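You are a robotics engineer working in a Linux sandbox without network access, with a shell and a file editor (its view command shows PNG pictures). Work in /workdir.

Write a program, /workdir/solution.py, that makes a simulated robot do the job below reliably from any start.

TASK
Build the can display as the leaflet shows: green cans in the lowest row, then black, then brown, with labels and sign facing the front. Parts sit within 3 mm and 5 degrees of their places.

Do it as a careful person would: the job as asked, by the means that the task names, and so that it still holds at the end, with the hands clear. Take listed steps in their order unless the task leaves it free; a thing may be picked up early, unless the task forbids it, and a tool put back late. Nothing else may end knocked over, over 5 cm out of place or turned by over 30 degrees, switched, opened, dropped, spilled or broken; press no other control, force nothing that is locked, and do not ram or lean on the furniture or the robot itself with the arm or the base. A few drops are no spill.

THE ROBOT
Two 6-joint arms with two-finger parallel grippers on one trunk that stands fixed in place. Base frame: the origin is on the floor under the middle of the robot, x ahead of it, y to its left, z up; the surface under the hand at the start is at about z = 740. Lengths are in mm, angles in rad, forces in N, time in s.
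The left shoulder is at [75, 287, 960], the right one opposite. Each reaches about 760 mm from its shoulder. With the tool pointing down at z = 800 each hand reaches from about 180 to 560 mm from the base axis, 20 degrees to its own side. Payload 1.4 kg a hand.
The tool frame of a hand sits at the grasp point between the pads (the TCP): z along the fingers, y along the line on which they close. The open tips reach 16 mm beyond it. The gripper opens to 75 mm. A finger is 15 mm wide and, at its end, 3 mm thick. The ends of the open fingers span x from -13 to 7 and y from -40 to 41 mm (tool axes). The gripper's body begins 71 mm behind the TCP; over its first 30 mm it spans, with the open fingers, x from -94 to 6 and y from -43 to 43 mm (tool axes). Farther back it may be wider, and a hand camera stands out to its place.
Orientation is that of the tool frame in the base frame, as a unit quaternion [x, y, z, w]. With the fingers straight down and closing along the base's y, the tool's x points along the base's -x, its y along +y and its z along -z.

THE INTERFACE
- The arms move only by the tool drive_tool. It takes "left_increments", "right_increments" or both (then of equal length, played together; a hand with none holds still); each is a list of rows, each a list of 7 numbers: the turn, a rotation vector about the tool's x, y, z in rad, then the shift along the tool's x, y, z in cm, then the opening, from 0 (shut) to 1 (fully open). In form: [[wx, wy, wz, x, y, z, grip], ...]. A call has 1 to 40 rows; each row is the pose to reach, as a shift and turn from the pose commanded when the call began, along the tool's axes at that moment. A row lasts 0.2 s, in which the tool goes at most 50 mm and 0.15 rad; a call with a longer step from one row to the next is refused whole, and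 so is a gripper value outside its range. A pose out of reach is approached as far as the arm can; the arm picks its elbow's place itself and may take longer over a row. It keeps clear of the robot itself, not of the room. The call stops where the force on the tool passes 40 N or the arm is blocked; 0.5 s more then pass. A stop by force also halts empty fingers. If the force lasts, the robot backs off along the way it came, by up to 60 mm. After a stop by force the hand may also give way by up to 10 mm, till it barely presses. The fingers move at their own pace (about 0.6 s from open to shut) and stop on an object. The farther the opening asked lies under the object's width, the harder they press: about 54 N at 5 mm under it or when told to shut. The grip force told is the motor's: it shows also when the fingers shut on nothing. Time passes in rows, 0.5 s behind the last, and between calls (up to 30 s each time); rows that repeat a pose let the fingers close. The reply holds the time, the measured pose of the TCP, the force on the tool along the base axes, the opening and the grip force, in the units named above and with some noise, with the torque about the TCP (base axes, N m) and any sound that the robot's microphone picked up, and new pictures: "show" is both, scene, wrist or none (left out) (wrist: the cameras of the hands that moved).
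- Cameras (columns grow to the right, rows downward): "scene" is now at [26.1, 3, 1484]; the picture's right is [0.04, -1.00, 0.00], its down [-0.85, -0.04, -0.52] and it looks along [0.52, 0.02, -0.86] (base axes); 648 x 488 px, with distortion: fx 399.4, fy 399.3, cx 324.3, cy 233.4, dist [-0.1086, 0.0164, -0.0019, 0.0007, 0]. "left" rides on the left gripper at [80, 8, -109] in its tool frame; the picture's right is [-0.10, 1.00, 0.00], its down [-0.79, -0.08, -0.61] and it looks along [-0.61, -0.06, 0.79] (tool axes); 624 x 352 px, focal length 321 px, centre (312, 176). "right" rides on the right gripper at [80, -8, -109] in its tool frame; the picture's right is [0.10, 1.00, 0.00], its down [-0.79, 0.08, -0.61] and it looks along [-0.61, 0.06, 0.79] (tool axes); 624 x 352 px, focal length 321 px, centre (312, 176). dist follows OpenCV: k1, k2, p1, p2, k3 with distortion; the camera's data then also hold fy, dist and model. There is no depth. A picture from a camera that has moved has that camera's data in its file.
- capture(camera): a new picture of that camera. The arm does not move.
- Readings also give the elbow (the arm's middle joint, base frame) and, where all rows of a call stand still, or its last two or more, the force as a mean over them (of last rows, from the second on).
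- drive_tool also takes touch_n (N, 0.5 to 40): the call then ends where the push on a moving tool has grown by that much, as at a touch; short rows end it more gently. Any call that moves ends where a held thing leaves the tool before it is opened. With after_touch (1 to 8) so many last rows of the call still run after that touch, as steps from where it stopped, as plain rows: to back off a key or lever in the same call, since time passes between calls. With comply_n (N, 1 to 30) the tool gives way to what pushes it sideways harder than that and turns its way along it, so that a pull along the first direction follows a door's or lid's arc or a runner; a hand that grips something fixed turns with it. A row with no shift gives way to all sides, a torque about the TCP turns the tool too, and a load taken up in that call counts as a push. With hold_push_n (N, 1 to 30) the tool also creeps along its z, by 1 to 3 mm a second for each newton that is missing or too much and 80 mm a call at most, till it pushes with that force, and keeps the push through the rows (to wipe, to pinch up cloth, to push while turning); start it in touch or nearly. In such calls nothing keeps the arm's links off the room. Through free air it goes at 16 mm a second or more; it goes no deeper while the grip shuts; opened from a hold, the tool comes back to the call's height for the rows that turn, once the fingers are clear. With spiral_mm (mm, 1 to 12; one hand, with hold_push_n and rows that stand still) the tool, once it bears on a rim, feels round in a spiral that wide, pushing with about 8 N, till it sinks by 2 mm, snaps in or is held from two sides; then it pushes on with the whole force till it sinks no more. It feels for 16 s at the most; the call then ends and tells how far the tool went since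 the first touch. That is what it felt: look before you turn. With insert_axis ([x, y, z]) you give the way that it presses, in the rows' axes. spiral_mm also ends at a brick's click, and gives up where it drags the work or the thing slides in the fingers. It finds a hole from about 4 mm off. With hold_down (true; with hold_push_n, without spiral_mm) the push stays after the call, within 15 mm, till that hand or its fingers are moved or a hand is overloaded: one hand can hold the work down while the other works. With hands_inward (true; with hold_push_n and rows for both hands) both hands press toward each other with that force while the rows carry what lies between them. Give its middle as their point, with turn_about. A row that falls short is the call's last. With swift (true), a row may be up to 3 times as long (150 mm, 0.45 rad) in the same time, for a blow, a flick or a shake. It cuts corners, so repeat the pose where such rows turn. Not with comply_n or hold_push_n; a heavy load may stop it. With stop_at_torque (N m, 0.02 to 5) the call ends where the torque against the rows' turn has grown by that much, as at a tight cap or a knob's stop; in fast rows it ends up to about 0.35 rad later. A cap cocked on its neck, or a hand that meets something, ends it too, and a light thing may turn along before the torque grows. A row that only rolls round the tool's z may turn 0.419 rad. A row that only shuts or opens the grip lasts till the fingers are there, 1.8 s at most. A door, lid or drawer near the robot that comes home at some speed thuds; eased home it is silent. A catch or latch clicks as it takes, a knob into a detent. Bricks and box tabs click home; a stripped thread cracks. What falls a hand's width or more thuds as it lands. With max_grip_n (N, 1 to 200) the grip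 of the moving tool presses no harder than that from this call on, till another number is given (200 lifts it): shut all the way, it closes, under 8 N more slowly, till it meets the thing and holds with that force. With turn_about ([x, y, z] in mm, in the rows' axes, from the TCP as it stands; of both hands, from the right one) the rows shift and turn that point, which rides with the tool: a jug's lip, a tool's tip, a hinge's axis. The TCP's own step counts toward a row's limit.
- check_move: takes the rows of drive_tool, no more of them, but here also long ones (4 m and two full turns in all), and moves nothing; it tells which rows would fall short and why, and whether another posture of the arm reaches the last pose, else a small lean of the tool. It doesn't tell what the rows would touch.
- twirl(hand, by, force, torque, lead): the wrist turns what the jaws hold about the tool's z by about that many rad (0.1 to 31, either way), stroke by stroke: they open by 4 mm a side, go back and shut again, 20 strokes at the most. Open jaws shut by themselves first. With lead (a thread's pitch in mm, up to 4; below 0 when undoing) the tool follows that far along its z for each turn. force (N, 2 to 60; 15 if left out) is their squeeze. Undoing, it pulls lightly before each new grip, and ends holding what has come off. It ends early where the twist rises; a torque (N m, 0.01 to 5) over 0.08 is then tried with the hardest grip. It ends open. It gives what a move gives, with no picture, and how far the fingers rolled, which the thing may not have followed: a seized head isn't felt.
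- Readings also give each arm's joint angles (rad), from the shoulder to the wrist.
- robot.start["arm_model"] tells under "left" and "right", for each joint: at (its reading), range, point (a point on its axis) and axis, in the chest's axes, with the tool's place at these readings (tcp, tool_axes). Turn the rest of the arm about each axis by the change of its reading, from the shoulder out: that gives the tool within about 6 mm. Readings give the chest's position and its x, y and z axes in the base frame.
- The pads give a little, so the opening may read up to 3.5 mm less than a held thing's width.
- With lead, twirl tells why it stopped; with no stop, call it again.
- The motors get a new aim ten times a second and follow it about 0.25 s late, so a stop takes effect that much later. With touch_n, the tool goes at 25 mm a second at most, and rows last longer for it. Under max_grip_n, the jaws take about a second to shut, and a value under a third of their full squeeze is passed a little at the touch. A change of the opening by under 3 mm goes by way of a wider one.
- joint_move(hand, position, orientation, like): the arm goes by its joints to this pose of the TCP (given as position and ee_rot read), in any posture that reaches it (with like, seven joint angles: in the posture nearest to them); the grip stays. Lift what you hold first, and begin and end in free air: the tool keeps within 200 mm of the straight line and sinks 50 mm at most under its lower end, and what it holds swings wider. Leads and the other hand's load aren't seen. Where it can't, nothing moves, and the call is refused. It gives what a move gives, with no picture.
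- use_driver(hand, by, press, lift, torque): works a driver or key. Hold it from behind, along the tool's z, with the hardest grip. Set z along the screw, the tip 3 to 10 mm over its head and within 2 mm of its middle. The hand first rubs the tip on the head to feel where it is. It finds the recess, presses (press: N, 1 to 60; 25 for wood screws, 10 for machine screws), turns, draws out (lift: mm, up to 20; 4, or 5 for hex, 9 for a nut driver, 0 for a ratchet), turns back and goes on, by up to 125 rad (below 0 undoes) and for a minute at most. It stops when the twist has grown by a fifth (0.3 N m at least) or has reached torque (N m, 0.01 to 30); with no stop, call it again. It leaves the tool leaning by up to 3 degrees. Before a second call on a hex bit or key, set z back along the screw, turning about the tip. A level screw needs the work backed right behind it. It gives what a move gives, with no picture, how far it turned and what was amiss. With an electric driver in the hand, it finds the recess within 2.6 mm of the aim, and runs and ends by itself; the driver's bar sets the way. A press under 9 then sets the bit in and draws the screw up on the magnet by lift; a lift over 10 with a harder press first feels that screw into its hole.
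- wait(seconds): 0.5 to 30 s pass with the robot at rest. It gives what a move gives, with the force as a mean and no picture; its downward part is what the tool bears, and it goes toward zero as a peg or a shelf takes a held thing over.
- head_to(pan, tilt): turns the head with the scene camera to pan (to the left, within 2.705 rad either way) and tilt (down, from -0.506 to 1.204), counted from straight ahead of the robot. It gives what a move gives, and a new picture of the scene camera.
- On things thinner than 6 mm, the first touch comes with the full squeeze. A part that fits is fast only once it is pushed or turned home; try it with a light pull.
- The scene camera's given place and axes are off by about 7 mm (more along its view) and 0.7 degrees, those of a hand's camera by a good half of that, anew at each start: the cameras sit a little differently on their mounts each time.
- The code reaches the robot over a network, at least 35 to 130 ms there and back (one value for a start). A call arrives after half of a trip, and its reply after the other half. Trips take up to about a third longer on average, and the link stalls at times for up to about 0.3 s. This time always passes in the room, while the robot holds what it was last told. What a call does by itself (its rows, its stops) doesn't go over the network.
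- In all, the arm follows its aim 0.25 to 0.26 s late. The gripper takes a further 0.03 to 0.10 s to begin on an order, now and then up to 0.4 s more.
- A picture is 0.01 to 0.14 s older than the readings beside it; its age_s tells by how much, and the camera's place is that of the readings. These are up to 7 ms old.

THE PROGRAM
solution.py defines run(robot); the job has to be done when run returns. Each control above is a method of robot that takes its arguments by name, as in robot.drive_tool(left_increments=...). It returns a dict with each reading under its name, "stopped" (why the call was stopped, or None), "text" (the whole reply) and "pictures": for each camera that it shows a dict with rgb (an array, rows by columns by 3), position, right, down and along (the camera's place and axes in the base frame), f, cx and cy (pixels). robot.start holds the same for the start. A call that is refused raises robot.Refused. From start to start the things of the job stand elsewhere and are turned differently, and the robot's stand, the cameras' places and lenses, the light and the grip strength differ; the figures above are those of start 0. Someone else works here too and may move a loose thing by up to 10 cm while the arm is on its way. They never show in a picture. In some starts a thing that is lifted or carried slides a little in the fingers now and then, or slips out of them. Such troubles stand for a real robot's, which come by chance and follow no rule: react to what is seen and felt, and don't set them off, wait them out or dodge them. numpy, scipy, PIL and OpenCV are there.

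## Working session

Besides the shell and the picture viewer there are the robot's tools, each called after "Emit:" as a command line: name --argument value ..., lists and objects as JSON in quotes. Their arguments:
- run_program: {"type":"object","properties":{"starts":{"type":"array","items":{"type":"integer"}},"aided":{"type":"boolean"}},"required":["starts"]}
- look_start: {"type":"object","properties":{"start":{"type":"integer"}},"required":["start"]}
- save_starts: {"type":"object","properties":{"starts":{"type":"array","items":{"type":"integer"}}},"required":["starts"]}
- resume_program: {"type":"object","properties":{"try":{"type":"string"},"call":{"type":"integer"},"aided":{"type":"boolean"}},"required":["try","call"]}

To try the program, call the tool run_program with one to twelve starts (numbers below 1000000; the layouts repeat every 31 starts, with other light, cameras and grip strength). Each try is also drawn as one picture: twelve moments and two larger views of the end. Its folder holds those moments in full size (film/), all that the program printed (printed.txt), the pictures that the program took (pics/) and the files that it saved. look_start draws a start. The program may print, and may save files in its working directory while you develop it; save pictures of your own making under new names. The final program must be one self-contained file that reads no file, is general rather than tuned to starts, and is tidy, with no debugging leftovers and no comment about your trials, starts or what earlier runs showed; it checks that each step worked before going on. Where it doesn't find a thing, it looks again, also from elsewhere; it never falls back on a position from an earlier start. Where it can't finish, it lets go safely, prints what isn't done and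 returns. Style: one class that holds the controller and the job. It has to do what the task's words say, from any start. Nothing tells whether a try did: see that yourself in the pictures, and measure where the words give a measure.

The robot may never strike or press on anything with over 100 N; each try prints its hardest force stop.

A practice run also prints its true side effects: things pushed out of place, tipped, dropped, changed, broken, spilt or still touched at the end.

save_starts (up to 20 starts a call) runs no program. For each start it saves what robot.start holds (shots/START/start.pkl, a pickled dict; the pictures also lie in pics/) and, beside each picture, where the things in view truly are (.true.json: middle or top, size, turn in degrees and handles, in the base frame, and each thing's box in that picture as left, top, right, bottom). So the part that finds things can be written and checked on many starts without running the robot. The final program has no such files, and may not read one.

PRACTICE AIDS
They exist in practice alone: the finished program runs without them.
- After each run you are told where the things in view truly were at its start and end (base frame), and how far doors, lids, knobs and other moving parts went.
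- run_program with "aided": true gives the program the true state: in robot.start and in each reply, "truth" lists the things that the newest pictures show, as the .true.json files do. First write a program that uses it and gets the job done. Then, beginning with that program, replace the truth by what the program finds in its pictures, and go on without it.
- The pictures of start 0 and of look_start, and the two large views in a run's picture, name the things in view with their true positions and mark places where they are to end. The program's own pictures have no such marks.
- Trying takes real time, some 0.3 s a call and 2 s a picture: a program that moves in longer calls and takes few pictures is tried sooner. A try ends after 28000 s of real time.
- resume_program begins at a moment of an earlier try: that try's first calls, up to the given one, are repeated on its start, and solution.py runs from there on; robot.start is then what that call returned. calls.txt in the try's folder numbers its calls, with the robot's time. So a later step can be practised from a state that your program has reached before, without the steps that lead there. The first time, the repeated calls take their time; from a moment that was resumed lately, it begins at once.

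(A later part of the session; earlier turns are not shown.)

```bash
cd /workdir; ls; df -h . | tail -1; wc -l src/*.py; cat src/h_job.py
```

```text
__pycache__
dev
pics
runs
shots
solution.py
src
src_bak1
src_bak2
src_bak3
src_bak4
src_bak5
src_bak6
src_bak7
start0
/dev/vda        252G   54G   28G  66% /
   109 src/a_geo.py
   120 src/b_arm.py
   215 src/c_shapes.py
   108 src/c_work.py
   244 src/d_vision.py
    96 src/d_words.py
   465 src/e_est.py
   305 src/f_move.py
   177 src/g_plan.py
   588 src/h_job.py
     4 src/z_run.py
  2431 total

    # ---- finding the parts

    def overview(self):
        """Finds the room and the parts from the head. Tells whether the base and its sides are among them."""
        for pan, tilt in ((0.0, 1.02), (-0.35, 1.0), (0.35, 1.0), (0.0, 1.02)):
            self.turn_head(pan, tilt)
            view = self.overhead()
            self.discover(view)
            if pan == 0 and len(self.of_kind('base', 'side')) == 3:
                self.map_room(view)
                self.base, = self.of_kind('base')
                for place in self.places:
                    place.parent = self.base
                self.backdrop = self.look(self.head).image
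                return True
        return False

    def survey(self, hand, *kinds):
        """Looks at parts through a hand's camera, which also calibrates the arm. Tells whether all are found."""
        found = self.known(*kinds)
        points = self.points_of(found) if found else np.array([(450.0, 330 * hand.side, TABLE)])
        self.park(self.other(hand))
        if len(found) < sum(STOCK[kind] for kind in kinds):
            self.discover(self.peek(hand, points + self.random.normal(0, (90, 90, 0))) or self.look(self.head))
            return False
        self.peek(hand, points, count=2)
        for part in found:
            part.lost = part.misses > 1 and not part.shape.pale and part is not self.base
        return not any(part.lost for part in found)

    def turn_head(self, pan, tilt):
        self.take_readings(self.robot.head_to(pan=pan, tilt=tilt))
        self.loosen(self.head, spread(1.0, 0.2))

    def map_room(self, view):
        """Notes the table's edges, the wall, the leaflet, the other goods and the panels' rest."""
        room, camera = self.room, self.where(view)
        room.parent, room.pose = Record(parent=None, pose=view.pose, slot=view.slot), inverse(camera)
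        room.front, room.left, leaflet = find_room(view, camera)
        goods = min([self.where(can)[Y, 3] for can in self.of_kind('can')], default=-470.0)
        room.solids = solids_of([((-400, room.left + 10, 0), (1200, 1200, 2000)),
                                 ((150, -1000, 0), (900, goods - 46, TABLE + 28)),
                                 ((150, -1000, 0), (900, goods - 85, TABLE + 110))], shift())
        if leaflet is not None:
            room.solids += solids_of([((0, -LEAFLET_HALF, 0), (160, LEAFLET_HALF, LEAFLET_HEIGHT))], leaflet)
        panels = self.of_kind('side', 'sign')
        middle = min((self.where(side) for side in self.of_kind('side')), key=lambda t: t[Y, 3])
        room.rest = solids_of([((-90, -60, 0), (90, 60, 20))], flat(*middle[:2, 3], yaw_of(middle)))
        for panel in panels:
            panel.home = self.where(panel)
            self.loosen(panel, spread((15, 1, 0), (0, 0, 0.5)))

    def points_of(self, parts):
        return np.vstack([apply(self.where(part), part.shape.hull[::3]) for part in parts])

    def find_front(self, part):
        """Looks at a part from one side and the other till its print has told which way it faces. Tells whether it has."""
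        for attempt in range(6):
            if self.knows_front(part):
                break
            t = self.where(part) @ spin(Z, np.pi * (attempt % 2))
            hand = self.hands[(attempt // 2 + int(t[Y, 3] - 200 * t[Y, Y] < 0)) % 2]
            self.park(self.other(hand))
            if part.shape.round:
                self.peek(hand, self.points_of([part]), unit(self.where(part)[:3, 3] - hand.arm.root) * (-1, -1, 0))
            else:
                self.peek(hand, apply(t, part.shape.marks), -t[:3, Y])
            if part.misses > 1:
                self.locate(part)
        return self.knows_front(part)

    def knows_front(self, part):
        return abs(part.top) > SURE_OF_TOP and (part.front > SURE_OF_FRONT or self.overturned(part))

    def overturned(self, part):
        return part.top < 0 or tilt_of(self.where(part)) > TOPPLED

    def refind(self, view, part, reach):
        """Looks for a part that stands elsewhere than it did, within so many mm. Tells whether it was found."""
        near = self.where(part)[:2, 3]
        low, high = np.maximum(near - reach, (150, -650)), np.minimum(near + reach, (820, 650))
        for fit in self.search(view, part.shape, REST_FLOOR if part.shape.pale else TABLE, low, high, 1, part):
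            if fit.share > (0.68 if part.fallen else 0.58):
                gap = yaw_of(self.where(part)) - yaw_of(fit.place)
                turn = spin(Z, (gap - wrap(gap, np.pi)) * part.shape.symmetric)
                self.put(part, None, fit.place @ turn, self.standing_doubt(part.shape, 5, 3))
                self.take_up(part)
                fit = self.fit_part(view, part)
                if fit and fit.good:
                    self.take_fit(view, part, fit)
                    self.read_print(view, part)
                return True
        return False

    def take_up(self, part):
        """Keeps track again of a part that has moved, and trusts less what was read on it."""
        part.lost, part.misses, part.label = False, 0, 0 * part.label
        part.front *= 0.3 * part.shape.symmetric
        part.tones = [(green, brown, 0.3 * worth) for green, brown, worth in part.tones]

    def lose(self, part):
        """Takes a part to have fallen, any way up."""
        part.lost = part.fallen = True
        part.front, part.top = 0.0, 0.1 if part.shape.round else FREE

    def check_room(self):
        """Looks from the head for loose parts that have fallen or that someone has moved."""
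        for part in self.parts:
            if part.lost:
                self.locate(part)
        view = self.look(self.head)
        if any(self.parts[number].parent is None for number in view.missed):
            view = self.overhead()
        for part in self.parts:
            if part.parent is None and part.misses > 1:
                self.locate(part)
        return view

    def overhead(self):
        """The head's view with both arms out of the way."""
        for hand in self.hands:
            self.park(hand)
        return self.look(self.head)

    def close_up(self, part, t):
        """The nearer hand's view of the room that a part takes at t, if it can get one."""
        hand = self.left if t[Y, 3] > 0 else self.right
        self.park(self.other(hand))
        return self.peek(hand, apply(t, part.shape.hull[::3]))

    def locate(self, part):
        """Makes sure where a part is. The head gives a hint, a hand looks closer, and both look ever farther round."""
        last, lost = part.pose, part.lost
        for attempt in range(lost if part.fallen else 3):
            overhead, reach = self.overhead(), FAR if attempt + self.setbacks // 2 > 1 else NEAR
            hinted = part.number in overhead.seen or (attempt != 1 and self.refind(overhead, part, reach))
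            astray = self.random.normal(0, (150, 100, 0)) * (reach == FAR and not hinted)
            close = self.close_up(part, shift(*astray) @ self.where(part))
            if part.number in close.seen if close else hinted:
                return
            part.pose, part.lost = last, lost
            if close and self.refind(close, part, reach):
                return
        if part is self.base or not self.recover(part):
            raise RuntimeError(f'a {part.shape.kind} is not to be found')

    def recover(self, part):
        """Looks for a part that may have fallen: the head gives hints, and a hand looks closer at each."""
        self.lose(part)
        overhead, last, hints, best = self.overhead(), self.where(part), [], (0.58, None)
        for t in self.fallen_poses([overhead], part, last, 2 * NEAR if part.shape.round else NEAR):
            if all(norm(apply(t - other, part.shape.middle)) > 50 for other, _ in hints):
                hints.append((t, 50))
        for hint, reach in hints[:3] + [(shift(*self.random.normal(0, (50, 50, 0))) @ last, NEAR)]:
            close = self.close_up(part, hint)
            if close:
                best = max(best, self.find_fallen(overhead, close, part, hint, reach), key=lambda entry: entry[0])
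                part.pose = last
            if best[0] > 0.75:
                break
        if best[1] is not None:
            self.suppose(part, best[1])
            self.take_up(part)
            self.close_up(part, best[1])
        return not part.lost

    # ---- handling one part

    def reach_for(self, hand, part, grasp):
        """Brings the open fingers round a part, guided by the hand's camera, and shuts them on it."""
        grasps, planned = GRASPS[part.shape.kind], self.where(part)
        tool = grasps.tools[grasp]
        self.park(self.other(hand))
        self.set_grip(hand, grasps.openings[grasp])
        self.travel(hand, backed(planned @ tool))
        for _ in range(2):
            view = self.look(hand)
            if part.number not in view.seen and not self.refind(view, part, NEAR):
                self.locate(part)
                raise RuntimeError(f'a {part.shape.kind} was not where it had been')
            moved = offset(planned @ tool, self.where(part) @ tool)
            if norm(moved[:3]) > 30 or norm(moved[3:]) > 12 * RAD:
                raise RuntimeError(f'a {part.shape.kind} was not as it had been')
            above = backed(self.where(part) @ tool)
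            if norm(offset(self.where(hand), above)[:3]) < 5:
                break
            self.glide(hand, [above])
            self.line_up(hand, above, shift(), PINCH_WEIGHTS)
        self.glide(hand, [backed(self.where(part) @ tool, 19)], 12)
        if part is self.base:
            self.enter_slot(hand, tool)
        deeper = 6 if part.shape.pale and grasps.widths[grasp] > 15 else min(self.setbacks, 3)
        self.glide(hand, [shift(z=-deeper) @ self.where(part) @ tool], 6, free=False)
        self.drive(hand, [hand.aim] * 3, [0.0] * 3)
        hand.width = hand.opening
        if not -5 < hand.opening - grasps.widths[grasp] < 3.5:
            self.set_grip(hand, grasps.openings[grasp])
            self.glide(hand, [backed(self.where(hand))], 12)
            self.loosen(part, self.standing_doubt(part.shape, 5, 4))
            raise RuntimeError(f'the fingers shut to {hand.width:.0f} mm, not on the {part.shape.kind}')

    def enter_slot(self, hand, pinch):
        """Lowers the tip of one finger into a slot of the base."""
        rim = shift(z=PINCH_DEPTH) @ pinch @ shift(y=self.random.uniform(-1, 1) * min(0.5 * self.setbacks, 1.8))
        for _ in range(2):
            self.look(hand)
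            touch, sink = self.line_up(hand, self.where(self.base) @ rim, shift(z=TIP), PINCH_WEIGHTS, 6)
        self.follow(hand, [touch, touch + 5 * sink], free=False)

    def pick(self, hand, part, grasp, lift=LIFT):
        self.reach_for(hand, part, grasp)
        tool, meant = self.relation(part, hand)[0], GRASPS[part.shape.kind].tools[grasp]
        across = unit(tool[:3, Y] * (1, 1, 0)) if part.shape.round and abs(meant[Z, Y]) < 0.5 else meant[:3, Y]
        centring = (meant - tool)[:3, 3] @ across * EY, np.cross(tool[:3, Y], across) @ tool[:3, :3]
        self.put(part, hand, inverse(tool @ nudge(np.concatenate(centring))), spread(0.6, 0.7))
        hand.held, part.label = part, 0.3 * part.label
        if self.in_groove(part):
            part.home = self.relation(self.room, part)[0]
        self.rise(hand, lift)
        self.watch(hand)

    def in_groove(self, part):
        t = self.relation(self.room, part)[0]
        return part.shape.pale and abs(offset(part.home, t)[Y]) < 20 and tilt_of(t) < 15 * RAD

    def rise(self, hand, height):
        """Lifts the hand straight up, and again if what it holds has kept it back."""
        goal = shift(z=height) @ self.where(hand)
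        for _ in range(4):
            self.glide(hand, [goal], 6)
            if self.where(hand)[Z, 3] > goal[Z, 3] - 4:
                break

    def check_hold(self, hand):
        if hand.held is not None and hand.opening < hand.width - 3:
            self.attach(hand.held, None)
            self.lose(hand.held)
            hand.held = None
            self.set_grip(hand, min(hand.width + 10, FULL_OPENING))
        if hand.held is None:
            raise RuntimeError(f'a part slipped out of the {hand.name} hand')

    def watch(self, hand, *cameras):
        """Checks that a part is still in the fingers and sees how it sits there, first through these cameras."""
        self.check_hold(hand)
        part = hand.held
        for mm, degrees in ((1.0, 1.2), (7.0, 10.0)):
            slip = adjoint(inverse(part.pose)) * spread((mm, 0.1, mm), (degrees / 10, degrees, degrees / 10))
            self.covariance[np.ix_(part.slot, part.slot)] += slip @ slip.T
            views = [self.look(camera) for camera in (*cameras, hand)]
            shares = [share for view in views for other, share in view.odd if other is part]
            if part.number not in views[0].missed and any([part.number in view.seen for view in views] + [max(shares, default=0) > 0.7]):
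                break

    def let_go(self, hand):
        """Opens the fingers and draws the hand back."""
        part = hand.held
        self.attach(part, None)
        self.loosen(part, spread(2.0, 2.0))
        hand.held, part.label = None, 0.1 * part.label
        self.set_grip(hand, min(hand.width + (13 if part.shape.round else 22), FULL_OPENING))
        self.glide(hand, [backed(self.where(hand))], 12)

    def set_down(self, hand, spot):
        part = hand.held
        self.travel(hand, shift(z=LIFT) @ spot @ inverse(part.pose))
        self.watch(hand)
        self.glide(hand, [shift(z=z) @ spot @ inverse(part.pose) for z in (6, -2)], 5, free=False)
        self.let_go(hand)
        if tilt_of(spot) < TOPPLED:
            self.lay_flat(part, 0.3)
        self.look(hand)

    def shunt(self, part, spot):
        """Takes a part to another spot on the table."""
        cost, hand, grasp, _ = self.plan(part, [spot], for_good=False)
        if np.isinf(cost):
            raise RuntimeError(f'a {part.shape.kind} cannot be moved aside')
        sliding = self.in_groove(part)
        self.pick(hand, part, grasp, 2.0 if sliding else LIFT)
        if sliding:
            self.glide(hand, [shift(z=z) @ spot @ inverse(part.pose) for z in (2, -1)], free=False)
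            self.let_go(hand)
            self.look(hand)
        else:
            self.set_down(hand, spot)

    def miss(self, part, place):
        """How far a part's underside is beside and above its place (mm), and how far it faces aside (degrees)."""
< truncated lines 320-321 >
... feet = part.shape.hull[part.shape.hull[:, Z] < 0.5]
        off = apply(t @ spin(Z, -yaw_of(t)) if part.shape.round else t, feet) - feet
        return norm(off[:, :2]).max(), off[:, Z].max(), abs(yaw_of(t)) / RAD

    def tools_at(self, hand, place, poses):
        """The poses of the tool that put the held part at these poses, seen from a place."""
        return self.where(place.parent) @ place.pose @ poses @ inverse(hand.held.pose)

    def work_in(self, hand, place, stray):
        """One try at the way into a place, watched by the other hand. Tells whether the part went home."""
        part, way, other = hand.held, WAYS_IN[place.kind], self.other(hand)
        for _ in range(2):
            self.watch(hand, other)
            toe = part.pose @ shift(*way.toe)
            touch, sink = self.line_up(hand, self.tools_at(hand, place, stray @ way.touch), toe, way.weights, way.hover)
        if place.parent.misses > 2:
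            return False
        for phase in way.phases:
            stops = self.joints_for(hand, self.tools_at(hand, place, phase.poses))[0]
            pushes = phase.pushes @ (self.where(place.parent) @ place.pose)[:3, :3].T
            if phase is way.phases[0]:
                stops, pushes = np.vstack([[touch + way.dive * sink] * 2, stops[1:]]), np.vstack([NONE, pushes])
            self.press(hand, stops, pushes, apply(part.pose, way.toe))
            self.loosen(self.base, spread((0.2, 0.2, 0), (0, 0, 0.05)))
            self.watch(hand, other)
            if apply(inverse(place.pose) @ self.relation(place.parent, part)[0], way.toe)[Z] > phase.under:
                return False
        beside, above, _ = self.miss(part, place)
        return beside < 5 and above < way.phases[-1].under

    def insert(self, hand, place):
        """Works the held part into its place, and tries again while it does not go home."""
        over, posted = over_place(place.kind), False
        for attempt in range(TRIES):
            try:
                if attempt:
                    self.rise(hand, max((self.tools_at(hand, place, over) - self.where(hand))[Z, 3], 0))
                if posted:
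                    self.glide(hand, [self.tools_at(hand, place, over)])
                else:
                    self.park(self.other(hand))
                    self.travel(hand, self.tools_at(hand, place, over))
                    self.take_post(self.other(hand), hand.held)
                posted = attempt % 4 < 3
                if self.work_in(hand, place, shift(*self.random.normal(0, min(0.2 * attempt, 1.2), 2))):
                    return
            except RuntimeError as setback:
                print('Setback:', setback)
                posted = False
                self.check_hold(hand)
            if place.parent.misses > 2:
                break
        raise RuntimeError(f'the {place.name} did not go in')

    # ---- the job

    def drag(self, hand, grasp, way):
        """Slides the pinched base along a way, watching how it turns in the fingers.

        The soft arm is asked for the table's friction and for what it falls behind on top.
        """
        base = self.base
        pinch, poses = self.relation(base, hand)[0], np.array([self.where(base), *way])
        steps = np.array([(*(b - a)[:2, 3], wrap(yaw_of(b) - yaw_of(a)) * BASE_GYRATION) for a, b in zip(poses, poses[1:])])
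        poses, rub = poses[1:], -BASE_DRAG * unit(steps)
        forces = rub * (1, 1, 0)
        moments = rub * EZ * BASE_GYRATION + np.cross((poses - poses @ pinch)[:, :3, 3], forces) * EZ
        slip, behind = shift(), np.zeros(6)
        self.attach(base, hand)
        try:
            for first in [*range(0, len(way), 3), len(way) - 1]:
                rows = slice(first, first + 3)
                path = self.joints_for(hand, poses[rows] @ slip @ pinch)[0]
                self.drive(hand, self.aims_for(hand, path, np.c_[forces, moments][rows]) + behind)
                behind = np.clip(behind + 0.5 * (path[-1] - self.true_joints(hand)), -0.2, 0.2)
                play = adjoint(shift(*pinch[:3, 3])) * spread((0.5, 2, 1), (1, 1, 3))
                self.covariance[np.ix_(base.slot, base.slot)] += play @ play.T
                seen = base.number in self.look(hand).seen
                self.lay_flat(base, 0.7)
                t = self.relation(base, hand)[0] @ inverse(pinch)
                slip = flat(*t[:2, 3], yaw_of(t), 0)
                astray = norm(self.where(base)[:3, 3] - poses[rows][-1, :3, 3])
                if not seen or astray > 25 or abs(yaw_of(slip)) > 16 * RAD or hand.opening < hand.width - 3:
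                    break
        finally:
            self.attach(base, None)
            self.set_grip(hand, GRASPS['base'].openings[grasp])
            self.glide(hand, [shift(z=HOVER) @ self.where(hand)], 12)
            t = self.where(base)
            self.put(base, None, flat(*t[:2, 3], yaw_of(t)), self.standing_doubt(base.shape, 6, 2.5))
        self.look(hand)

    def lay_flat(self, part, within):
        t = self.where(part)
        self.pin(None, part, flat(*t[:2, 3], yaw_of(t)), spread((FREE, FREE, within), (within, within, FREE)))

    def set_base(self):
        """One step towards a base that stands near and faces the robot. Tells whether it does.

        A base whose front cannot be made out there is turned on, so that both its long edges come into view.
        """
        if self.base.number not in self.check_room().seen:
            self.locate(self.base)
        sure, options = self.find_front(self.base), []
        for margin, penalty in ((24, 0), (14, 0.8), (7, 3), (2, 6)):
            ways, end = self.base_ways(margin)
            if end is None:
                raise RuntimeError('there is no room for the base')
            miss = offset(end, self.where(self.base))
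            if abs(miss[X]) < 25 and abs(miss[Y]) < 17 and abs(miss[5]) < 2.5 * RAD:
                if sure:
                    self.base.front = FREE
                else:
                    self.turn_belief(self.base, spin(Z, np.pi))
                return sure
            for way in ways:
                grown = self.base.shape.boxes + np.outer((-1, 1), (0.7 * margin,) * 3)
                zone = [solid for t in way[::-1] for solid in solids_of(grown, t)]
                options.append((len(self.in_zone(zone)) + len(way) / 25 + penalty, way, zone))
        for _, way, zone in sorted(options, key=lambda option: option[0]):
            moves = self.plan_clearing(zone + self.solids([self.base]))
            if moves is None:
                continue
            for part, spot in moves:
                self.shunt(part, spot)
            hand, grasp, count = self.plan_stroke(way)
            if count:
                self.reach_for(hand, self.base, grasp)
                self.drag(hand, grasp, way[:count])
                return False
        raise RuntimeError('the base cannot be turned')

    def fill(self, place):
        """One step towards a filled place. Tells whether it is filled."""
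        if place is self.places[0] and not self.set_base():
            return False
        self.check_room()
        parts = [part for part in self.loose(place.kind) if place.colour is None or self.colour_of(part) == place.colour]
        if not parts:
            raise RuntimeError(f'no part is left for the {place.name}')
        goal = self.where(self.base) @ place.pose
        goals = [goal, goal @ spin(Z, np.pi)] if place.kind.endswith('row') else [goal]
        parts.sort(key=lambda part: (not part.fallen, norm(self.where(part)[:3, 3] - goal[:3, 3])))
        if place.kind == 'side' or parts[0].fallen or norm(self.where(parts[0])[:3, 3] - goal[:3, 3]) < 35:
            parts = parts[:1]
        for part in parts if place.kind in ('sign', 'can') else ():
            self.find_front(part)
        if place.kind == 'can' and self.overturned(parts[0]):
            self.stand_up(parts[0])
            return False
        plans = [(*self.plan(part, goals, for_good=True), part) for part in parts]
        cost, hand, grasp, end, part = min(plans, key=lambda plan: plan[0])
        if cost > GOOD_PLAN:
            spots = [(*self.find_spot(other, self.display_zone(), goals), other) for other in parts]
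            detour, spot, other = min(spots, key=lambda entry: entry[0])
            if detour < 2 * cost - GOOD_PLAN:
                self.shunt(other, spot)
                return False
        if np.isinf(cost):
            self.make_way(parts)
            return False
        self.pick(hand, part, grasp)
        self.turn_belief(part, inverse(end) @ goal)
        self.insert(hand, place)
        self.let_go(hand)
        return self.accept(part, place, hand)

    def stand_up(self, can):
        """One step towards a fallen can that stands on its foot. If need be it is laid down more handily first."""
        for lying in (can.top < 0, can.top >= 0):
            spot = self.find_spot(can, self.display_zone(), lying=lying)[1]
            if spot is not None:
                return self.shunt(can, spot)
        self.make_way([can])

    def display_zone(self):
        return solids_of([((-160, -200, 0), (160, 140, 200))], self.where(self.base))

    def make_way(self, parts):
        """Moves aside what keeps the hand from one of these parts."""
        for part in parts:
            zone = self.zone_for(part)
            for other in self.in_zone(zone) if zone else ():
                spot = None if other is part else self.find_spot(other, zone + self.display_zone())[1]
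                if spot is not None:
                    return self.shunt(other, spot)
        raise RuntimeError(f'no {parts[0].shape.kind} is within reach')

    def accept(self, part, place, hand):
        """Takes a part to be in its place if the cameras show that it is."""
        seen = self.look(self.other(hand)).seen + self.look(hand).seen
        for attempt in range(3):
            if attempt:
                self.loosen(part, spread(1.5, 2.0) * attempt)
                view = self.peek(hand, self.points_of([part]))
                seen = view.seen if view else []
            if part.number in seen and self.sits(part, place):
                place.part, part.place = part, place
                self.attach(part, self.base)
                play = spread((0.6, 0.6, 0.4), (0.4, 0.4, FREE if part.shape.round else 0.3))
                self.pin(self.base, part, place.pose, play)
                return True
        return False

    def sits(self, part, place, spare=0.0):
        beside, above, turn = self.miss(part, place)
        right = place.colour is None or (self.colour_of(part) == place.colour and part.top > 0)
        return right and beside < 3.5 + spare and above < 3.0 + spare / 2 and turn < 3.2 + spare

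    def inspect(self):
        """Looks over the sign and the cans, which the rest carries, and gives up those that are not right."""
        doubted = [place for place in self.places if place.kind in ('sign', 'can')]
        for hand in (*self.hands, *self.hands):
            for place in doubted:
                self.loosen(place.part, spread(1.0, 1.0))
            self.park(self.other(hand))
            points = self.points_of([place.part for place in doubted])
            views = [self.peek(hand, points, -self.where(self.base)[:3, Y]) for _ in range(2)]
            seen = [number for view in views if view for number in view.seen]
            doubted = [place for place in doubted if place.part.number not in seen or not self.sits(place.part, place, 1.0)]
            if not doubted:
                return True
        for place in doubted:
            part, place.part = place.part, None
            self.attach(part, None)
            self.loosen(part, spread(2.0, 1.5))
            part.place = None
        return False

    def free_hands(self):
        """Sets down what a hand still holds, where it can be taken again."""
        for hand in self.hands:
            part = hand.held
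            if part is None:
                continue
            self.watch(hand)
            self.rise(hand, LIFT)
            if part.shape.pale and hand.width < 15:
                self.insert(hand, Record(name='panel', kind='side', parent=self.room, pose=part.home))
                self.let_go(hand)
                continue
            self.park(self.other(hand))
            spots = self.free_spots(part, self.display_zone())
            spots = spots[self.joints_for(hand, spots @ inverse(part.pose))[1] > 0.1][:300]
            if not len(spots):
                raise RuntimeError(f'there is no room to set a {part.shape.kind} down')
            above = self.joints_for(hand, shift(z=LIFT) @ spots @ inverse(part.pose))[0]
            self.set_down(hand, spots[self.clearance(hand, above, self.obstacles()).argmax()])

    def stand_down(self, hand):
        """Lowers what a hand holds till it rests on something, lets go and takes the hand out of the way."""
        if hand.held is not None:
            hull = apply(self.where(hand.held), hand.held.shape.hull) - np.arange(400)[:, None, None] * EZ
            gaps = np.minimum(distances(hull, self.obstacles()), hull[..., Z] - TABLE).min(axis=1)
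            self.glide(hand, [shift(z=-np.argmax(gaps < 0)) @ self.where(hand)], 5, free=False)
            self.let_go(hand)
        self.park(hand)
        return True

    def persist(self, step, *arguments):
        """Repeats a step of the job till it tells that it is done."""
        self.setbacks, self.shyness = 0, 0.0
        for _ in range(ATTEMPTS):
            try:
                if step != self.stand_down:
                    self.free_hands()
                if step(*arguments):
                    return
                self.setbacks = 0
            except (RuntimeError, self.robot.Refused) as setback:
                print('Setback:', setback)
                self.setbacks += 1
        raise TimeoutError

    def explore(self):
        self.persist(self.overview)
        for hand, *kinds in ((self.right, 'base'), (self.right, 'side', 'sign'), (self.right, 'can'),
                             (self.left, 'long row', 'short row'), (self.left, 'base')):
            self.persist(self.survey, hand, *kinds)

    def complete(self):
        """Fills the empty places in the leaflet's order. Tells whether the display is right then."""
        for place in self.places:
            if place.part is None:
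                self.persist(self.fill, place)
        return self.inspect()

    def build(self):
        with suppress(TimeoutError):
            self.explore()
            self.persist(self.set_base)
            self.persist(self.complete)
        for hand in sorted(self.hands, key=lambda hand: hand.held is None):
            with suppress(TimeoutError):
                self.persist(self.stand_down, hand)
        missing = [place.name for place in self.places if place.part is None]
        print('Not done: ' + ', '.join(missing) if missing else 'The display is built.')
```

```bash
cd /workdir; cat src/e_est.py
```

```text
# ------------------------------------------------------------------ the robot at work

STOCK = {'base': 1, 'long row': 2, 'short row': 1, 'side': 2, 'sign': 1, 'can': 8}
REST_FLOOR = TABLE + 8
FREE, TOPPLED, NEAR, FAR = 1e4, 45 * RAD, 130, 700
SURE_OF_FRONT, SURE_OF_TOP, GOOD_PLAN, ATTEMPTS, TRIES = 0.12, 0.5, 12.0, 14, 7
BASE_SPOT, FACING = (366.0, 0.0), -np.pi / 2
BASE_DRAG, BASE_GYRATION = 6.5, 105.0
UNSEEN_ROOM = [((150, -900, 0), (1000, 900, TABLE + 185)), ((620, -900, 0), (1000, 900, 1200)),
               ((-300, 465, 0), (1000, 900, 2000))]
# Per arm: the place of its root; zero, flex, sag and play of its joints; its camera's mount; the remainder.
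ARM_DOUBT = np.array([spread(18, 1.0), [0.03, 0.03, 0.04, 0.08, 0.06, 0.06], [0.15] * 3 + [0.4] * 3,
                      [0.002] * 3 + [0.02] * 3, [0.003] * 6, spread((3, 3, 4.5), 0.3), spread(0.7, 0.17)])
JOINT_DRIFT = np.array([0.02, 0.02, 0.03, 0.1, 0.07, 0.07])
JOLT = np.array([[0.2], [0.15], [0.3], [0.1], [0.5], [0], [3]])
ROOT, ERRORS, MOUNT, SLACK = 0, slice(1, 5), 5, 6


class DisplayBuilder:
    """Keeps a picture of the world, moves the arms in it and builds the display."""

    def __init__(self, robot):
        self.robot = robot
        self.random = np.random.default_rng(0)
        self.state, self.covariance = np.zeros(0), np.zeros((0, 0))
        self.head = Record(name='scene', slot=self.allot(spread((6, 6, 9), 0.6)))
        self.left, self.right = self.hands = [self.make_hand(name) for name in ('left', 'right')]
        self.parts, self.base, self.backdrop = [], None, None
        self.setbacks, self.shyness = 0, 0.0
        self.room = Record(parent=None, pose=shift(), slot=self.allot(np.zeros(6)), front=175.0, left=450.0,
                           misses=0, rest=[], solids=solids_of(UNSEEN_ROOM, shift()))
        self.places = make_places()
        self.take_readings(robot.start)

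    def make_hand(self, name):
        start = self.robot.start
        arm = arm_geometry(start, name)
        joints = np.array(start[name + '_joint angles'])[JOINTS]
        tool = told_tool(arm, joints)
        view = make_view(start['pictures'][name])
        mask_own_hand(view, inverse(tool) @ view.told, FULL_OPENING)
        return Record(name=name, arm=arm, slot=self.allot(ARM_DOUBT.ravel()), joints=joints, aim=joints, command=tool,
                      mount=inverse(tool) @ view.told, field=Record(mask=view.mask, focal=view.focal, centre=view.centre),
                      grip=FULL_OPENING, lag=np.zeros(6),
                      way=np.full(6, STILL), lags=FRICTION_LAG.copy(), side=1 if name == 'left' else -1, held=None)

    # ---- what is believed about arms, cameras and parts

    def allot(self, doubt):
        first = len(self.state)
        self.state = np.concatenate([self.state, np.zeros(len(doubt))])
        self.covariance = np.pad(self.covariance, (0, len(doubt)))
        self.covariance[first:, first:] = np.diag(np.square(doubt))
        return np.arange(first, len(self.state))

    def errors(self, hand):
        return self.state[hand.slot].reshape(-1, 6)

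    def true_joints(self, hand):
        terms = error_terms(hand.arm, hand.joints, hand.joints - hand.aim)
        return hand.joints + (terms * self.errors(hand)[ERRORS]).sum(axis=0)

    def root(self, hand):
        return shift(*hand.arm.root) @ nudge(self.errors(hand)[ROOT])

    def links(self, hand, joints):
        frames = self.root(hand) @ link_frames(hand.arm, joints)
        frames[..., 6, :, :] = frames[..., 6, :, :] @ nudge(self.errors(hand)[SLACK])
        return frames

    def frame(self, thing):
        """The true pose of a hand, a view or a part, and its nudge per change of the state."""
        rates = np.zeros((6, len(self.state)))
        if thing is None:
            return shift(), rates
        if hasattr(thing, 'arm'):
            frames = self.links(thing, self.true_joints(thing))
            tool = frames[6]
            axes, pivots = joint_axes(thing.arm, frames)
            twists = np.c_[np.cross(axes, tool[:3, 3] - pivots) @ tool[:3, :3], axes @ tool[:3, :3]].T
            terms = error_terms(thing.arm, thing.joints, thing.joints - thing.aim)
            rates[:, thing.slot] = np.hstack([adjoint(inverse(tool) @ self.root(thing)),
                                              *(twists * term for term in terms), np.zeros((6, 6)), np.eye(6)])
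            return tool, rates
        local = thing.pose @ nudge(self.state[thing.slot])
        outer, rates = self.frame(thing.parent)
        rates = adjoint(inverse(local)) @ rates
        rates[:, thing.slot] += np.eye(6)
        return outer @ local, rates

    def where(self, thing):
        return self.frame(thing)[0]

    def relation(self, viewer, thing):
        """The pose of a thing as seen from another, and its nudge per change of the state."""
        (a, a_rates), (b, b_rates) = self.frame(viewer), self.frame(thing)
        seen = inverse(a) @ b
        return seen, b_rates - adjoint(inverse(seen)) @ a_rates

    def doubt(self, viewer, thing):
        rates = self.relation(viewer, thing)[1]
        return rates @ self.covariance @ rates.T

    def fuse(self, viewer, thing, seen, information):
        """Takes in a measured pose of a thing: one iterated Kalman update."""
        total = np.zeros(len(self.state))
        for _ in range(3):
            expected, rates = self.relation(viewer, thing)
            cross = self.covariance @ rates.T
            gain = cross @ np.linalg.solve(np.eye(6) + information @ rates @ cross, information)
            step = gain @ (offset(expected, seen) + rates @ total) - total
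            self.state, total = self.state + step, total + step
        self.covariance = self.covariance - gain @ cross.T
        self.covariance = (self.covariance + self.covariance.T) / 2
        for part in self.parts:
            part.pose = part.pose @ nudge(self.state[part.slot])
            self.state[part.slot] = 0

    def pin(self, viewer, thing, seen, doubt):
        self.fuse(viewer, thing, seen, np.diag(1 / np.square(doubt)))

    def loosen(self, part, doubt):
        self.covariance[part.slot, part.slot] += np.square(doubt)

    def restate(self, slot, rates):
        """Lets these numbers of the state stand for this mix of the old ones."""
        self.covariance[slot] = rates @ self.covariance
        self.covariance[:, slot] = self.covariance @ rates.T

    def attach(self, part, parent):
        """Makes a part ride with a hand or another part, or with nothing."""
        part.pose, rates = self.relation(parent, part)
        part.parent = parent
        self.restate(part.slot, rates)

    def put(self, part, parent, t, doubt):
        """Forgets where a part was and takes it to be at t."""
        part.parent, part.pose = parent, t
        self.restate(part.slot, np.zeros((6, len(self.state))))
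        self.loosen(part, doubt)

    def turn_belief(self, part, turn):
        """Turns what is believed of a part into a pose in which it has the same outline."""
        part.pose, part.home = part.pose @ turn, part.home @ turn
        self.restate(part.slot, adjoint(inverse(turn)) @ np.eye(len(self.state))[part.slot])

    def take_readings(self, reply):
        for hand in self.hands:
            joints = np.array(reply[hand.name + '_joint angles'])[JOINTS]
            kept, slack = np.exp(-norm(joints - hand.joints) / 0.6), hand.slot[-6:]
            self.state[slack] *= kept
            self.restate(slack, kept * np.eye(len(self.state))[slack])
            self.covariance[slack, slack] += (1 - kept ** 2) * ARM_DOUBT[SLACK] ** 2
            swing = np.minimum(np.abs(joints - hand.aim - hand.lag), 0.05)
            self.covariance[hand.slot[6:12], hand.slot[6:12]] += (JOINT_DRIFT * swing) ** 2
            hand.joints, hand.lag, hand.opening = joints, joints - hand.aim, reply[hand.name + '_grip_width']

    def of_kind(self, *kinds):
        return [part for part in self.parts if part.shape.kind in kinds]

    def known(self, *kinds):
        return [part for part in self.of_kind(*kinds) if not part.lost]

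    def solids(self, parts):
        return [solid for part in parts for solid in solids_of(part.shape.boxes, self.where(part), part.shape.round)]

    def in_room(self, solids):
        t = self.where(self.room)
        return [(t @ middle, half, is_round) for middle, half, is_round in solids]

    def balls(self, hand):
        return arm_balls(self.links(hand, self.true_joints(hand)), hand.opening)

    # ---- seeing

    def picture(self, camera):
        """A new view from the head or a hand."""
        view = make_view(self.robot.capture(camera=camera.name)['pictures'][camera.name])
        if camera is self.head:
            view.parent, view.pose, view.slot = None, view.told, camera.slot
            return view
        view.parent, view.pose, view.slot = camera, camera.mount, camera.slot.reshape(-1, 6)[MOUNT]
        if camera.opening > FULL_OPENING - 3 and np.trace(self.doubt(camera, view)[:3, :3]) > 0.5:
            self.match_fingers(view, camera)
        mask_own_hand(view, self.relation(camera, view)[0], camera.opening)
        view.maps.clear()
        return view

    def match_fingers(self, view, hand):
        """Finds how the camera really sits on the hand, from the fingers in its picture."""
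        expected = self.relation(view, hand)[0]
        edges = finger_edges(hand.opening)
        edges = edges[project(view, apply(expected, edges[:, 0]))[:, 1] < 255]
        fit = match(view, edges, expected, self.doubt(view, hand), self.random)
        if fit.share > 0.5 and fit.lead > 0.05:
            self.take_fit(view, hand, fit)

    def take_fit(self, view, thing, fit):
        """Takes in a fit. A hand sees the panel that it holds on edge, which tells nothing of its slip."""
        floor = np.diag(spread(0.1 + norm(fit.pose[:3, 3]) / 1500, 0.1) ** 2)
        if view.parent is not None and thing is view.parent.held and thing.shape.pale:
            floor += np.diag(spread((20, 0, 20), (0, 20, 0)) ** 2)
        self.fuse(view, thing, fit.seen, fit.information @ inverse(np.eye(6) + floor @ fit.information))

    def unhidden(self, view, camera, points, part=None):
        """Which points of the room this view shows. The part that they lie on hides none of them."""
        shown = in_picture(view, apply(inverse(camera), points))
        if shown.any():
            eye, rest = camera[:3, 3], points[shown]
            if not hasattr(view, 'solids'):
                view.solids = [(other, self.solids([other])) for other in self.parts if not other.lost]
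                view.balls = [self.balls(hand) for hand in self.hands if hand is not view.parent]
            solids = self.in_room(self.room.rest) + [solid for other, own in view.solids if other is not part for solid in own]
            hidden = behind_solids(eye, rest, solids, -0.3)
            for centres, radii in view.balls:
                hidden |= behind_balls(eye, rest, centres, radii + 5)
            shown[shown] = ~hidden
        return shown

    def visible_edges(self, view, camera, shape, t, part=None):
        eye = apply(inverse(t), camera[:3, 3])
        edges = facing_edges(shape, eye)
        edges = edges[self.unhidden(view, camera, apply(t, edges[:, 0]), part)]
        if shape.round:
            return edges
        return edges[~behind_solids(eye, edges[:, 0], solids_of(shape.boxes[:3] if shape.pegs else shape.boxes, shift()), -0.6)]

    def fit_part(self, view, part, leeway=0.0):
        """The fit of a part in a view, or None if too little of it is in sight."""
        camera, t = self.where(view), self.where(part)
        edges = self.visible_edges(view, camera, part.shape, t, part)
        if len(edges) < 25:
            return None
        doubt = self.doubt(view, part) + np.diag(spread(0.3, 0.1) ** 2 + leeway ** 2)
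        fit = match(view, edges, inverse(camera) @ t, doubt, self.random)
        moved = norm(project(view, apply(fit.pose, edges[:, 0])) - project(view, apply(inverse(camera) @ t, edges[:, 0])))
        if moved.mean() > 6:
            edges = self.visible_edges(view, t @ inverse(fit.pose), part.shape, t, part)
            if len(edges) < 25:
                return None
            again = refine(view, edges, inverse(camera) @ t, doubt, fit.pose)
            vars(fit).update(vars(again))
        fit.count = len(edges)
        fit.good = fit.share > 0.5 and fit.lead > 0.06 and fit.surprise < 30
        return fit

    def look(self, camera):
        """Takes a picture and brings every part in it up to date. Gives the view."""
        view = self.picture(camera)
        view.seen = []
        self.match_all(view)
        self.match_each(view)
        if len(view.odd) > len(view.seen) + (self.setbacks < 2):
            self.loosen(camera, spread(2, 0.2) if camera is self.head else (ARM_DOUBT * JOLT).ravel())
            self.match_all(view)
            self.match_each(view)
        if any(self.parts[number].place for number in view.seen):
            view.odd = [(part, share) for part, share in view.odd if part is not self.base]
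        for part, share in view.odd:
            if part.parent is None:
                standing = part.pose[Z, 3] < REST_FLOOR + 4 and tilt_of(part.pose) < 6 * RAD
                leeway = self.standing_doubt(part.shape, 6, 2.5) if standing else spread(4, 3)
                fit = self.fit_part(view, part, leeway)
                if fit and fit.good and fit.count > len(part.shape.edges) / 8 and fit.share > np.clip(share + 0.15, 0.62, 0.75):
                    self.loosen(part, leeway)
                    self.take_fit(view, part, fit)
                    view.seen.append(part.number)
        view.missed = [part.number for part, share in view.odd if share < 0.35 and part.number not in view.seen]
        for number in view.missed:
            self.parts[number].misses += 1
        for number in view.seen:
            self.parts[number].misses = 0
            self.read_print(view, self.parts[number])
        return view

    def match_all(self, view):
        """Where the camera's pose is in doubt, finds it from all standing parts at once."""
        parts = [part for part in self.parts if not part.lost and (part.parent is None or part.place)]
        if not parts or np.trace(self.doubt(view, parts[0])[:3, :3]) < 25:
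            return
        camera, anchor = self.where(view), self.where(parts[0])
        edges = []
        for part in parts:
            t = self.where(part)
            own, t = self.visible_edges(view, camera, part.shape, t, part), inverse(anchor) @ t
            edges.append(own @ t[:3, :3].T + np.outer(np.eye(5)[0], t[:3, 3]))
        edges = np.vstack(edges)
        if len(edges) > 60:
            fit = match(view, edges, inverse(camera) @ anchor, self.doubt(view, parts[0]), self.random)
            if fit.share > 0.2 and fit.lead > 0.03:
                middle = shift(*edges[:, 0].mean(axis=0))
                rough = adjoint(middle) * spread(3, 0.8)
                self.fuse(view, parts[0], fit.seen, fit.information @ inverse(np.eye(6) + rough @ rough.T @ fit.information))

    def match_each(self, view):
        """Fits the parts one by one, the best shown first. Those in sight that do not fit are odd."""
        eye = self.where(view)
        waiting = [(len(self.visible_edges(view, eye, part.shape, self.where(part), part)), part.number)
                   for part in self.parts if not part.lost and part.number not in view.seen]
        waiting = [self.parts[i] for count, i in sorted(waiting, reverse=True) if count >= 25]
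        for _ in range(2):
            before, view.odd = len(view.seen), []
            for part in waiting:
                fit = self.fit_part(view, part)
                if fit and fit.good:
                    self.take_fit(view, part, fit)
                    view.seen.append(part.number)
                elif fit:
                    view.odd.append((part, fit.share))
            waiting = [part for part in waiting if part.number not in view.seen]
            if len(view.seen) == before:
                break

    def read_print(self, view, part):
        """Learns from what is printed on a part which way it faces. A held can is read by its own hand alone."""
        camera, t = self.where(view), self.where(part)
        scale = view.focal[0] / norm(t[:3, 3] - camera[:3, 3])

        def sample(points, normals, least=0.2):
            points, normals = apply(t, points), normals @ t[:3, :3].T
            facing = (unit(camera[:3, 3] - points) * normals).sum(axis=-1)
            shown = self.unhidden(view, camera, points.reshape(-1, 3), part).reshape(facing.shape)
            colours = np.maximum(colours_at(view, project(view, apply(inverse(camera), points))), 0) + 8
            return colours, shown * np.maximum(facing - least, 0)

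        if part.shape.round:
            colours, weights = sample(26.2 * LABEL_NORMALS + LABEL_HEIGHTS[:, None, None] * EZ, LABEL_NORMALS)
            if weights.sum() > 100 and (part.parent is None or part.place or part.parent is view.parent):
                self.read_label(part, colours, weights, np.sqrt(weights.sum()) * scale / 20)
        elif part.shape.marks is not None and part.front < 2 * SURE_OF_FRONT:
            for sign in (1, -1):
                colours, weights = sample(part.shape.marks * (sign, sign, 1), -sign * EY,
                                          max(0.2, 1.3 / scale / part.shape.print_size))
                greenness = np.log(colours[:, 1] / colours[:, 0]) - part.shape.plain
                part.front += sign * scale * np.mean(weights * np.clip(greenness / 0.1, -1, 1.5))
            if part.front < 0:
                self.turn_belief(part, spin(Z, np.pi))
                part.front *= -1

    def read_label(self, part, colours, weights, worth):
        """Learns a can's colour, where its label's front is and, after a fall, which end is its top."""
        scores, upended = (max((label_match(colours[::way, ::way], weights[::way, ::way], colour) for colour in ROW_COLOURS), key=np.max)
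                           for way in (1, -1))
        part.top += worth * (scores.max() - upended.max())
        if part.top < 0 and part.parent is None and tilt_of(part.pose) > TOPPLED:
            part.top, part.label, part.front = -part.top, 0 * part.label, 0.0
            return self.turn_belief(part, about(part.shape.middle, spin(X, np.pi)))
        turn, lead = lead_of(scores)
        worth *= np.clip(lead / 0.2, 0.2, 1)
        part.tones.append((*label_tones(colours, weights, turn), worth))
        part.label = 0.6 * part.label + worth * scores
        turn, part.front = lead_of(part.label)
        part.label = np.roll(part.label, -turn)
        self.turn_belief(part, spin(Z, turn * RAD))

    def colour_of(self, can):
        """The three greenest cans are the green ones, and the two brownest of the rest the brown."""
        def tone(part, which):
            tones = np.array(part.tones + [(-0.1, -0.5, 0.01)])
            return np.average(tones[:, which], weights=tones[:, 2])

        cans = sorted(self.of_kind('can'), key=lambda part: -tone(part, 0))
        cans[3:] = sorted(cans[3:], key=lambda part: -tone(part, 1))
        return ('green', 'green', 'green', 'brown', 'brown', 'black', 'black', 'black')[
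            [part.number for part in cans].index(can.number)]

    def clashes(self, shape, t, part=None):
        """Whether a shape at t would run through another part."""
        others, own = [other for other in self.known(*STOCK) if other is not part], solids_of(shape.boxes, t, shape.round)
        gaps = distances(apply(t, shape.hull), self.solids(others))
        deepest = min([gaps.min()] + [distances(apply(self.where(other), other.shape.hull), own).min() for other in others])
        return np.mean(gaps < 1.5) >= 0.1 or deepest < -5

    def search(self, view, shape, floor, low, high, most, part=None):
        """Fits of a shape, upright on this floor, in places that no other part takes. The best come first."""
        camera = self.where(view)
        doubt = np.diag(spread((3, 3, 5), (0.5, 0.5, 2)) ** 2)
        fits = []
        for t, merit in candidates(view, camera, shape, floor, low, high, 6 + 2 * most):
            edges = self.visible_edges(view, camera, shape, t, part)
            if len(edges) >= (30 if shape.round else 60) and not self.clashes(shape, t, part):
                fits.append(match(view, edges, inverse(camera) @ t, doubt, self.random))
                fits[-1].place, fits[-1].merit = t, merit
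        return sorted((fit for fit in fits if fit.share > 0.4), key=lambda fit: -fit.merit - 0.3 * fit.share)

    def relief(self, part):
        """For each cell of FLOOR_PLAN, about the height at which a part would come to lie."""
        heights = FLOOR_PLAN[..., Z]
        rest = [(shift(z=-6) @ t, *more) for t, *more in self.in_room(self.room.rest)]
        for t, half, is_round in rest + self.solids([other for other in self.known(*STOCK) if other is not part]):
            under = distances(FLOOR_PLAN + (t[Z, 3] - TABLE) * EZ, [(t, half, is_round)]) < 0
            heights = np.maximum(heights, under * (t[Z, 3] + np.abs(t[Z, :3]) @ half))
        return heights

    def fallen_poses(self, views, part, near, reach):
        """The poses in which a part may have come to lie near another pose, the best shown first."""
        shape, heights, middle = part.shape, self.relief(part), apply(near, part.shape.middle)
        cameras = [self.where(view) for view in views]

        def maps_for(mm):
            for view, camera in zip(views, cameras):
                blur = mm * view.focal[0] / norm(middle - camera[:3, 3])
                old = edge_maps(self.backdrop, view.mask, blur).clip(0) if view.parent is None else 0
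                yield edge_maps(view.image, view.mask, blur) - 0.6 * old

        def settle(t, far, step):
            moves = np.array([*product(*[np.arange(-far, far + 1, step)] * 2, [0])]) + self.random.uniform(-0.5, 0.5, 3) * step
            hull = apply(t, shape.hull[::3])
            moves[:, Z] = (heights[cells_of(hull + moves[:, None])] - hull[:, Z]).max(axis=1)
            merits = sum(merits_of(view, own, shape, inverse(camera) @ t, moves @ camera[:3, :3])
                         for view, own, camera in zip(views, maps, cameras))
            merits -= 3e-4 * norm((apply(t, shape.middle) + moves - middle)[:, :2])
            return Record(merit=merits.max(), pose=shift(*moves[merits.argmax()]) @ t)

        def ranked(trials):
            return sorted(trials, key=lambda trial: -trial.merit)

        grid = 5 if shape.round else 8
        maps = list(maps_for(0.6 * grid))
        poses = flat(*middle[:2], yaw_of(near)) @ tumbles(shape, self.random) @ shift(*-shape.middle)
        trials = ranked(settle(t, reach, grid) for t in [near, *poses])[:24]
        maps = list(maps_for(2.5))
        for degrees in (4.5, 2.3):
            turns = [about(shape.middle, nudge(self.random.normal(0, spread(0, degrees * (i > 0))))) for i in range(13)]
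            trials = ranked(ranked(settle(trial.pose @ turn, 8, 2.7) for turn in turns)[0] for trial in trials)
        return [trial.pose for trial in trials]

    def find_fallen(self, overhead, close, part, near, reach):
        """Looks in two views at once for a part that has fallen near a pose. Gives the best share of hits, and where."""
        best = (0.0, near)
        for t in self.fallen_poses([overhead, close], part, near, reach)[:8]:
            self.suppose(part, t)
            fits = [self.fit_part(view, part) for view in (close, overhead)]
            if fits[0] and fits[0].count > 45:
                best = max(best, ((2 * fits[0].share + (fits[1].share if fits[1] else 0.45)) / 3, t), key=lambda entry: entry[0])
        return best

    def suppose(self, part, t):
        """Takes a fallen part to lie about at t."""
        doubt = adjoint(shift(*part.shape.middle)) * spread(4, 3)
        self.put(part, None, t, np.zeros(6))
        self.covariance[np.ix_(part.slot, part.slot)] = doubt @ doubt.T

    def discover(self, view):
        """Adds the parts that this view shows and that were not known yet, or were lost."""
        for kind, count in STOCK.items():
            shape, wanted = SHAPES[kind], count - len(self.known(kind))
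            floor = REST_FLOOR if shape.pale else TABLE
            for fit in self.search(view, shape, floor, (180, -620), (800, 620), wanted) if wanted else []:
                if len(self.known(kind)) < count and not self.clashes(shape, fit.place):
                    if len(self.of_kind(kind)) < count:
                        self.parts.append(Record(number=len(self.parts), shape=shape, slot=self.allot(np.zeros(6)),
                                                 home=shift(), lost=True, fallen=False, top=FREE, place=None))
                    part = next(part for part in self.of_kind(kind) if part.lost)
                    vars(part).update(lost=False, misses=0, front=0.0, tones=[], label=np.zeros(360))
                    self.put(part, None, fit.place, self.standing_doubt(shape, 30, 5))
                    self.take_fit(view, part, fit)
        vars(view).pop('solids', None)

    @staticmethod
    def standing_doubt(shape, mm, degrees):
        lean = {'side': (1.5, 0.1), 'sign': (3.0, 0.1)}.get(shape.kind, (0.03, 0.03))
        return spread((mm, mm, 0.2), (*lean, degrees))
```

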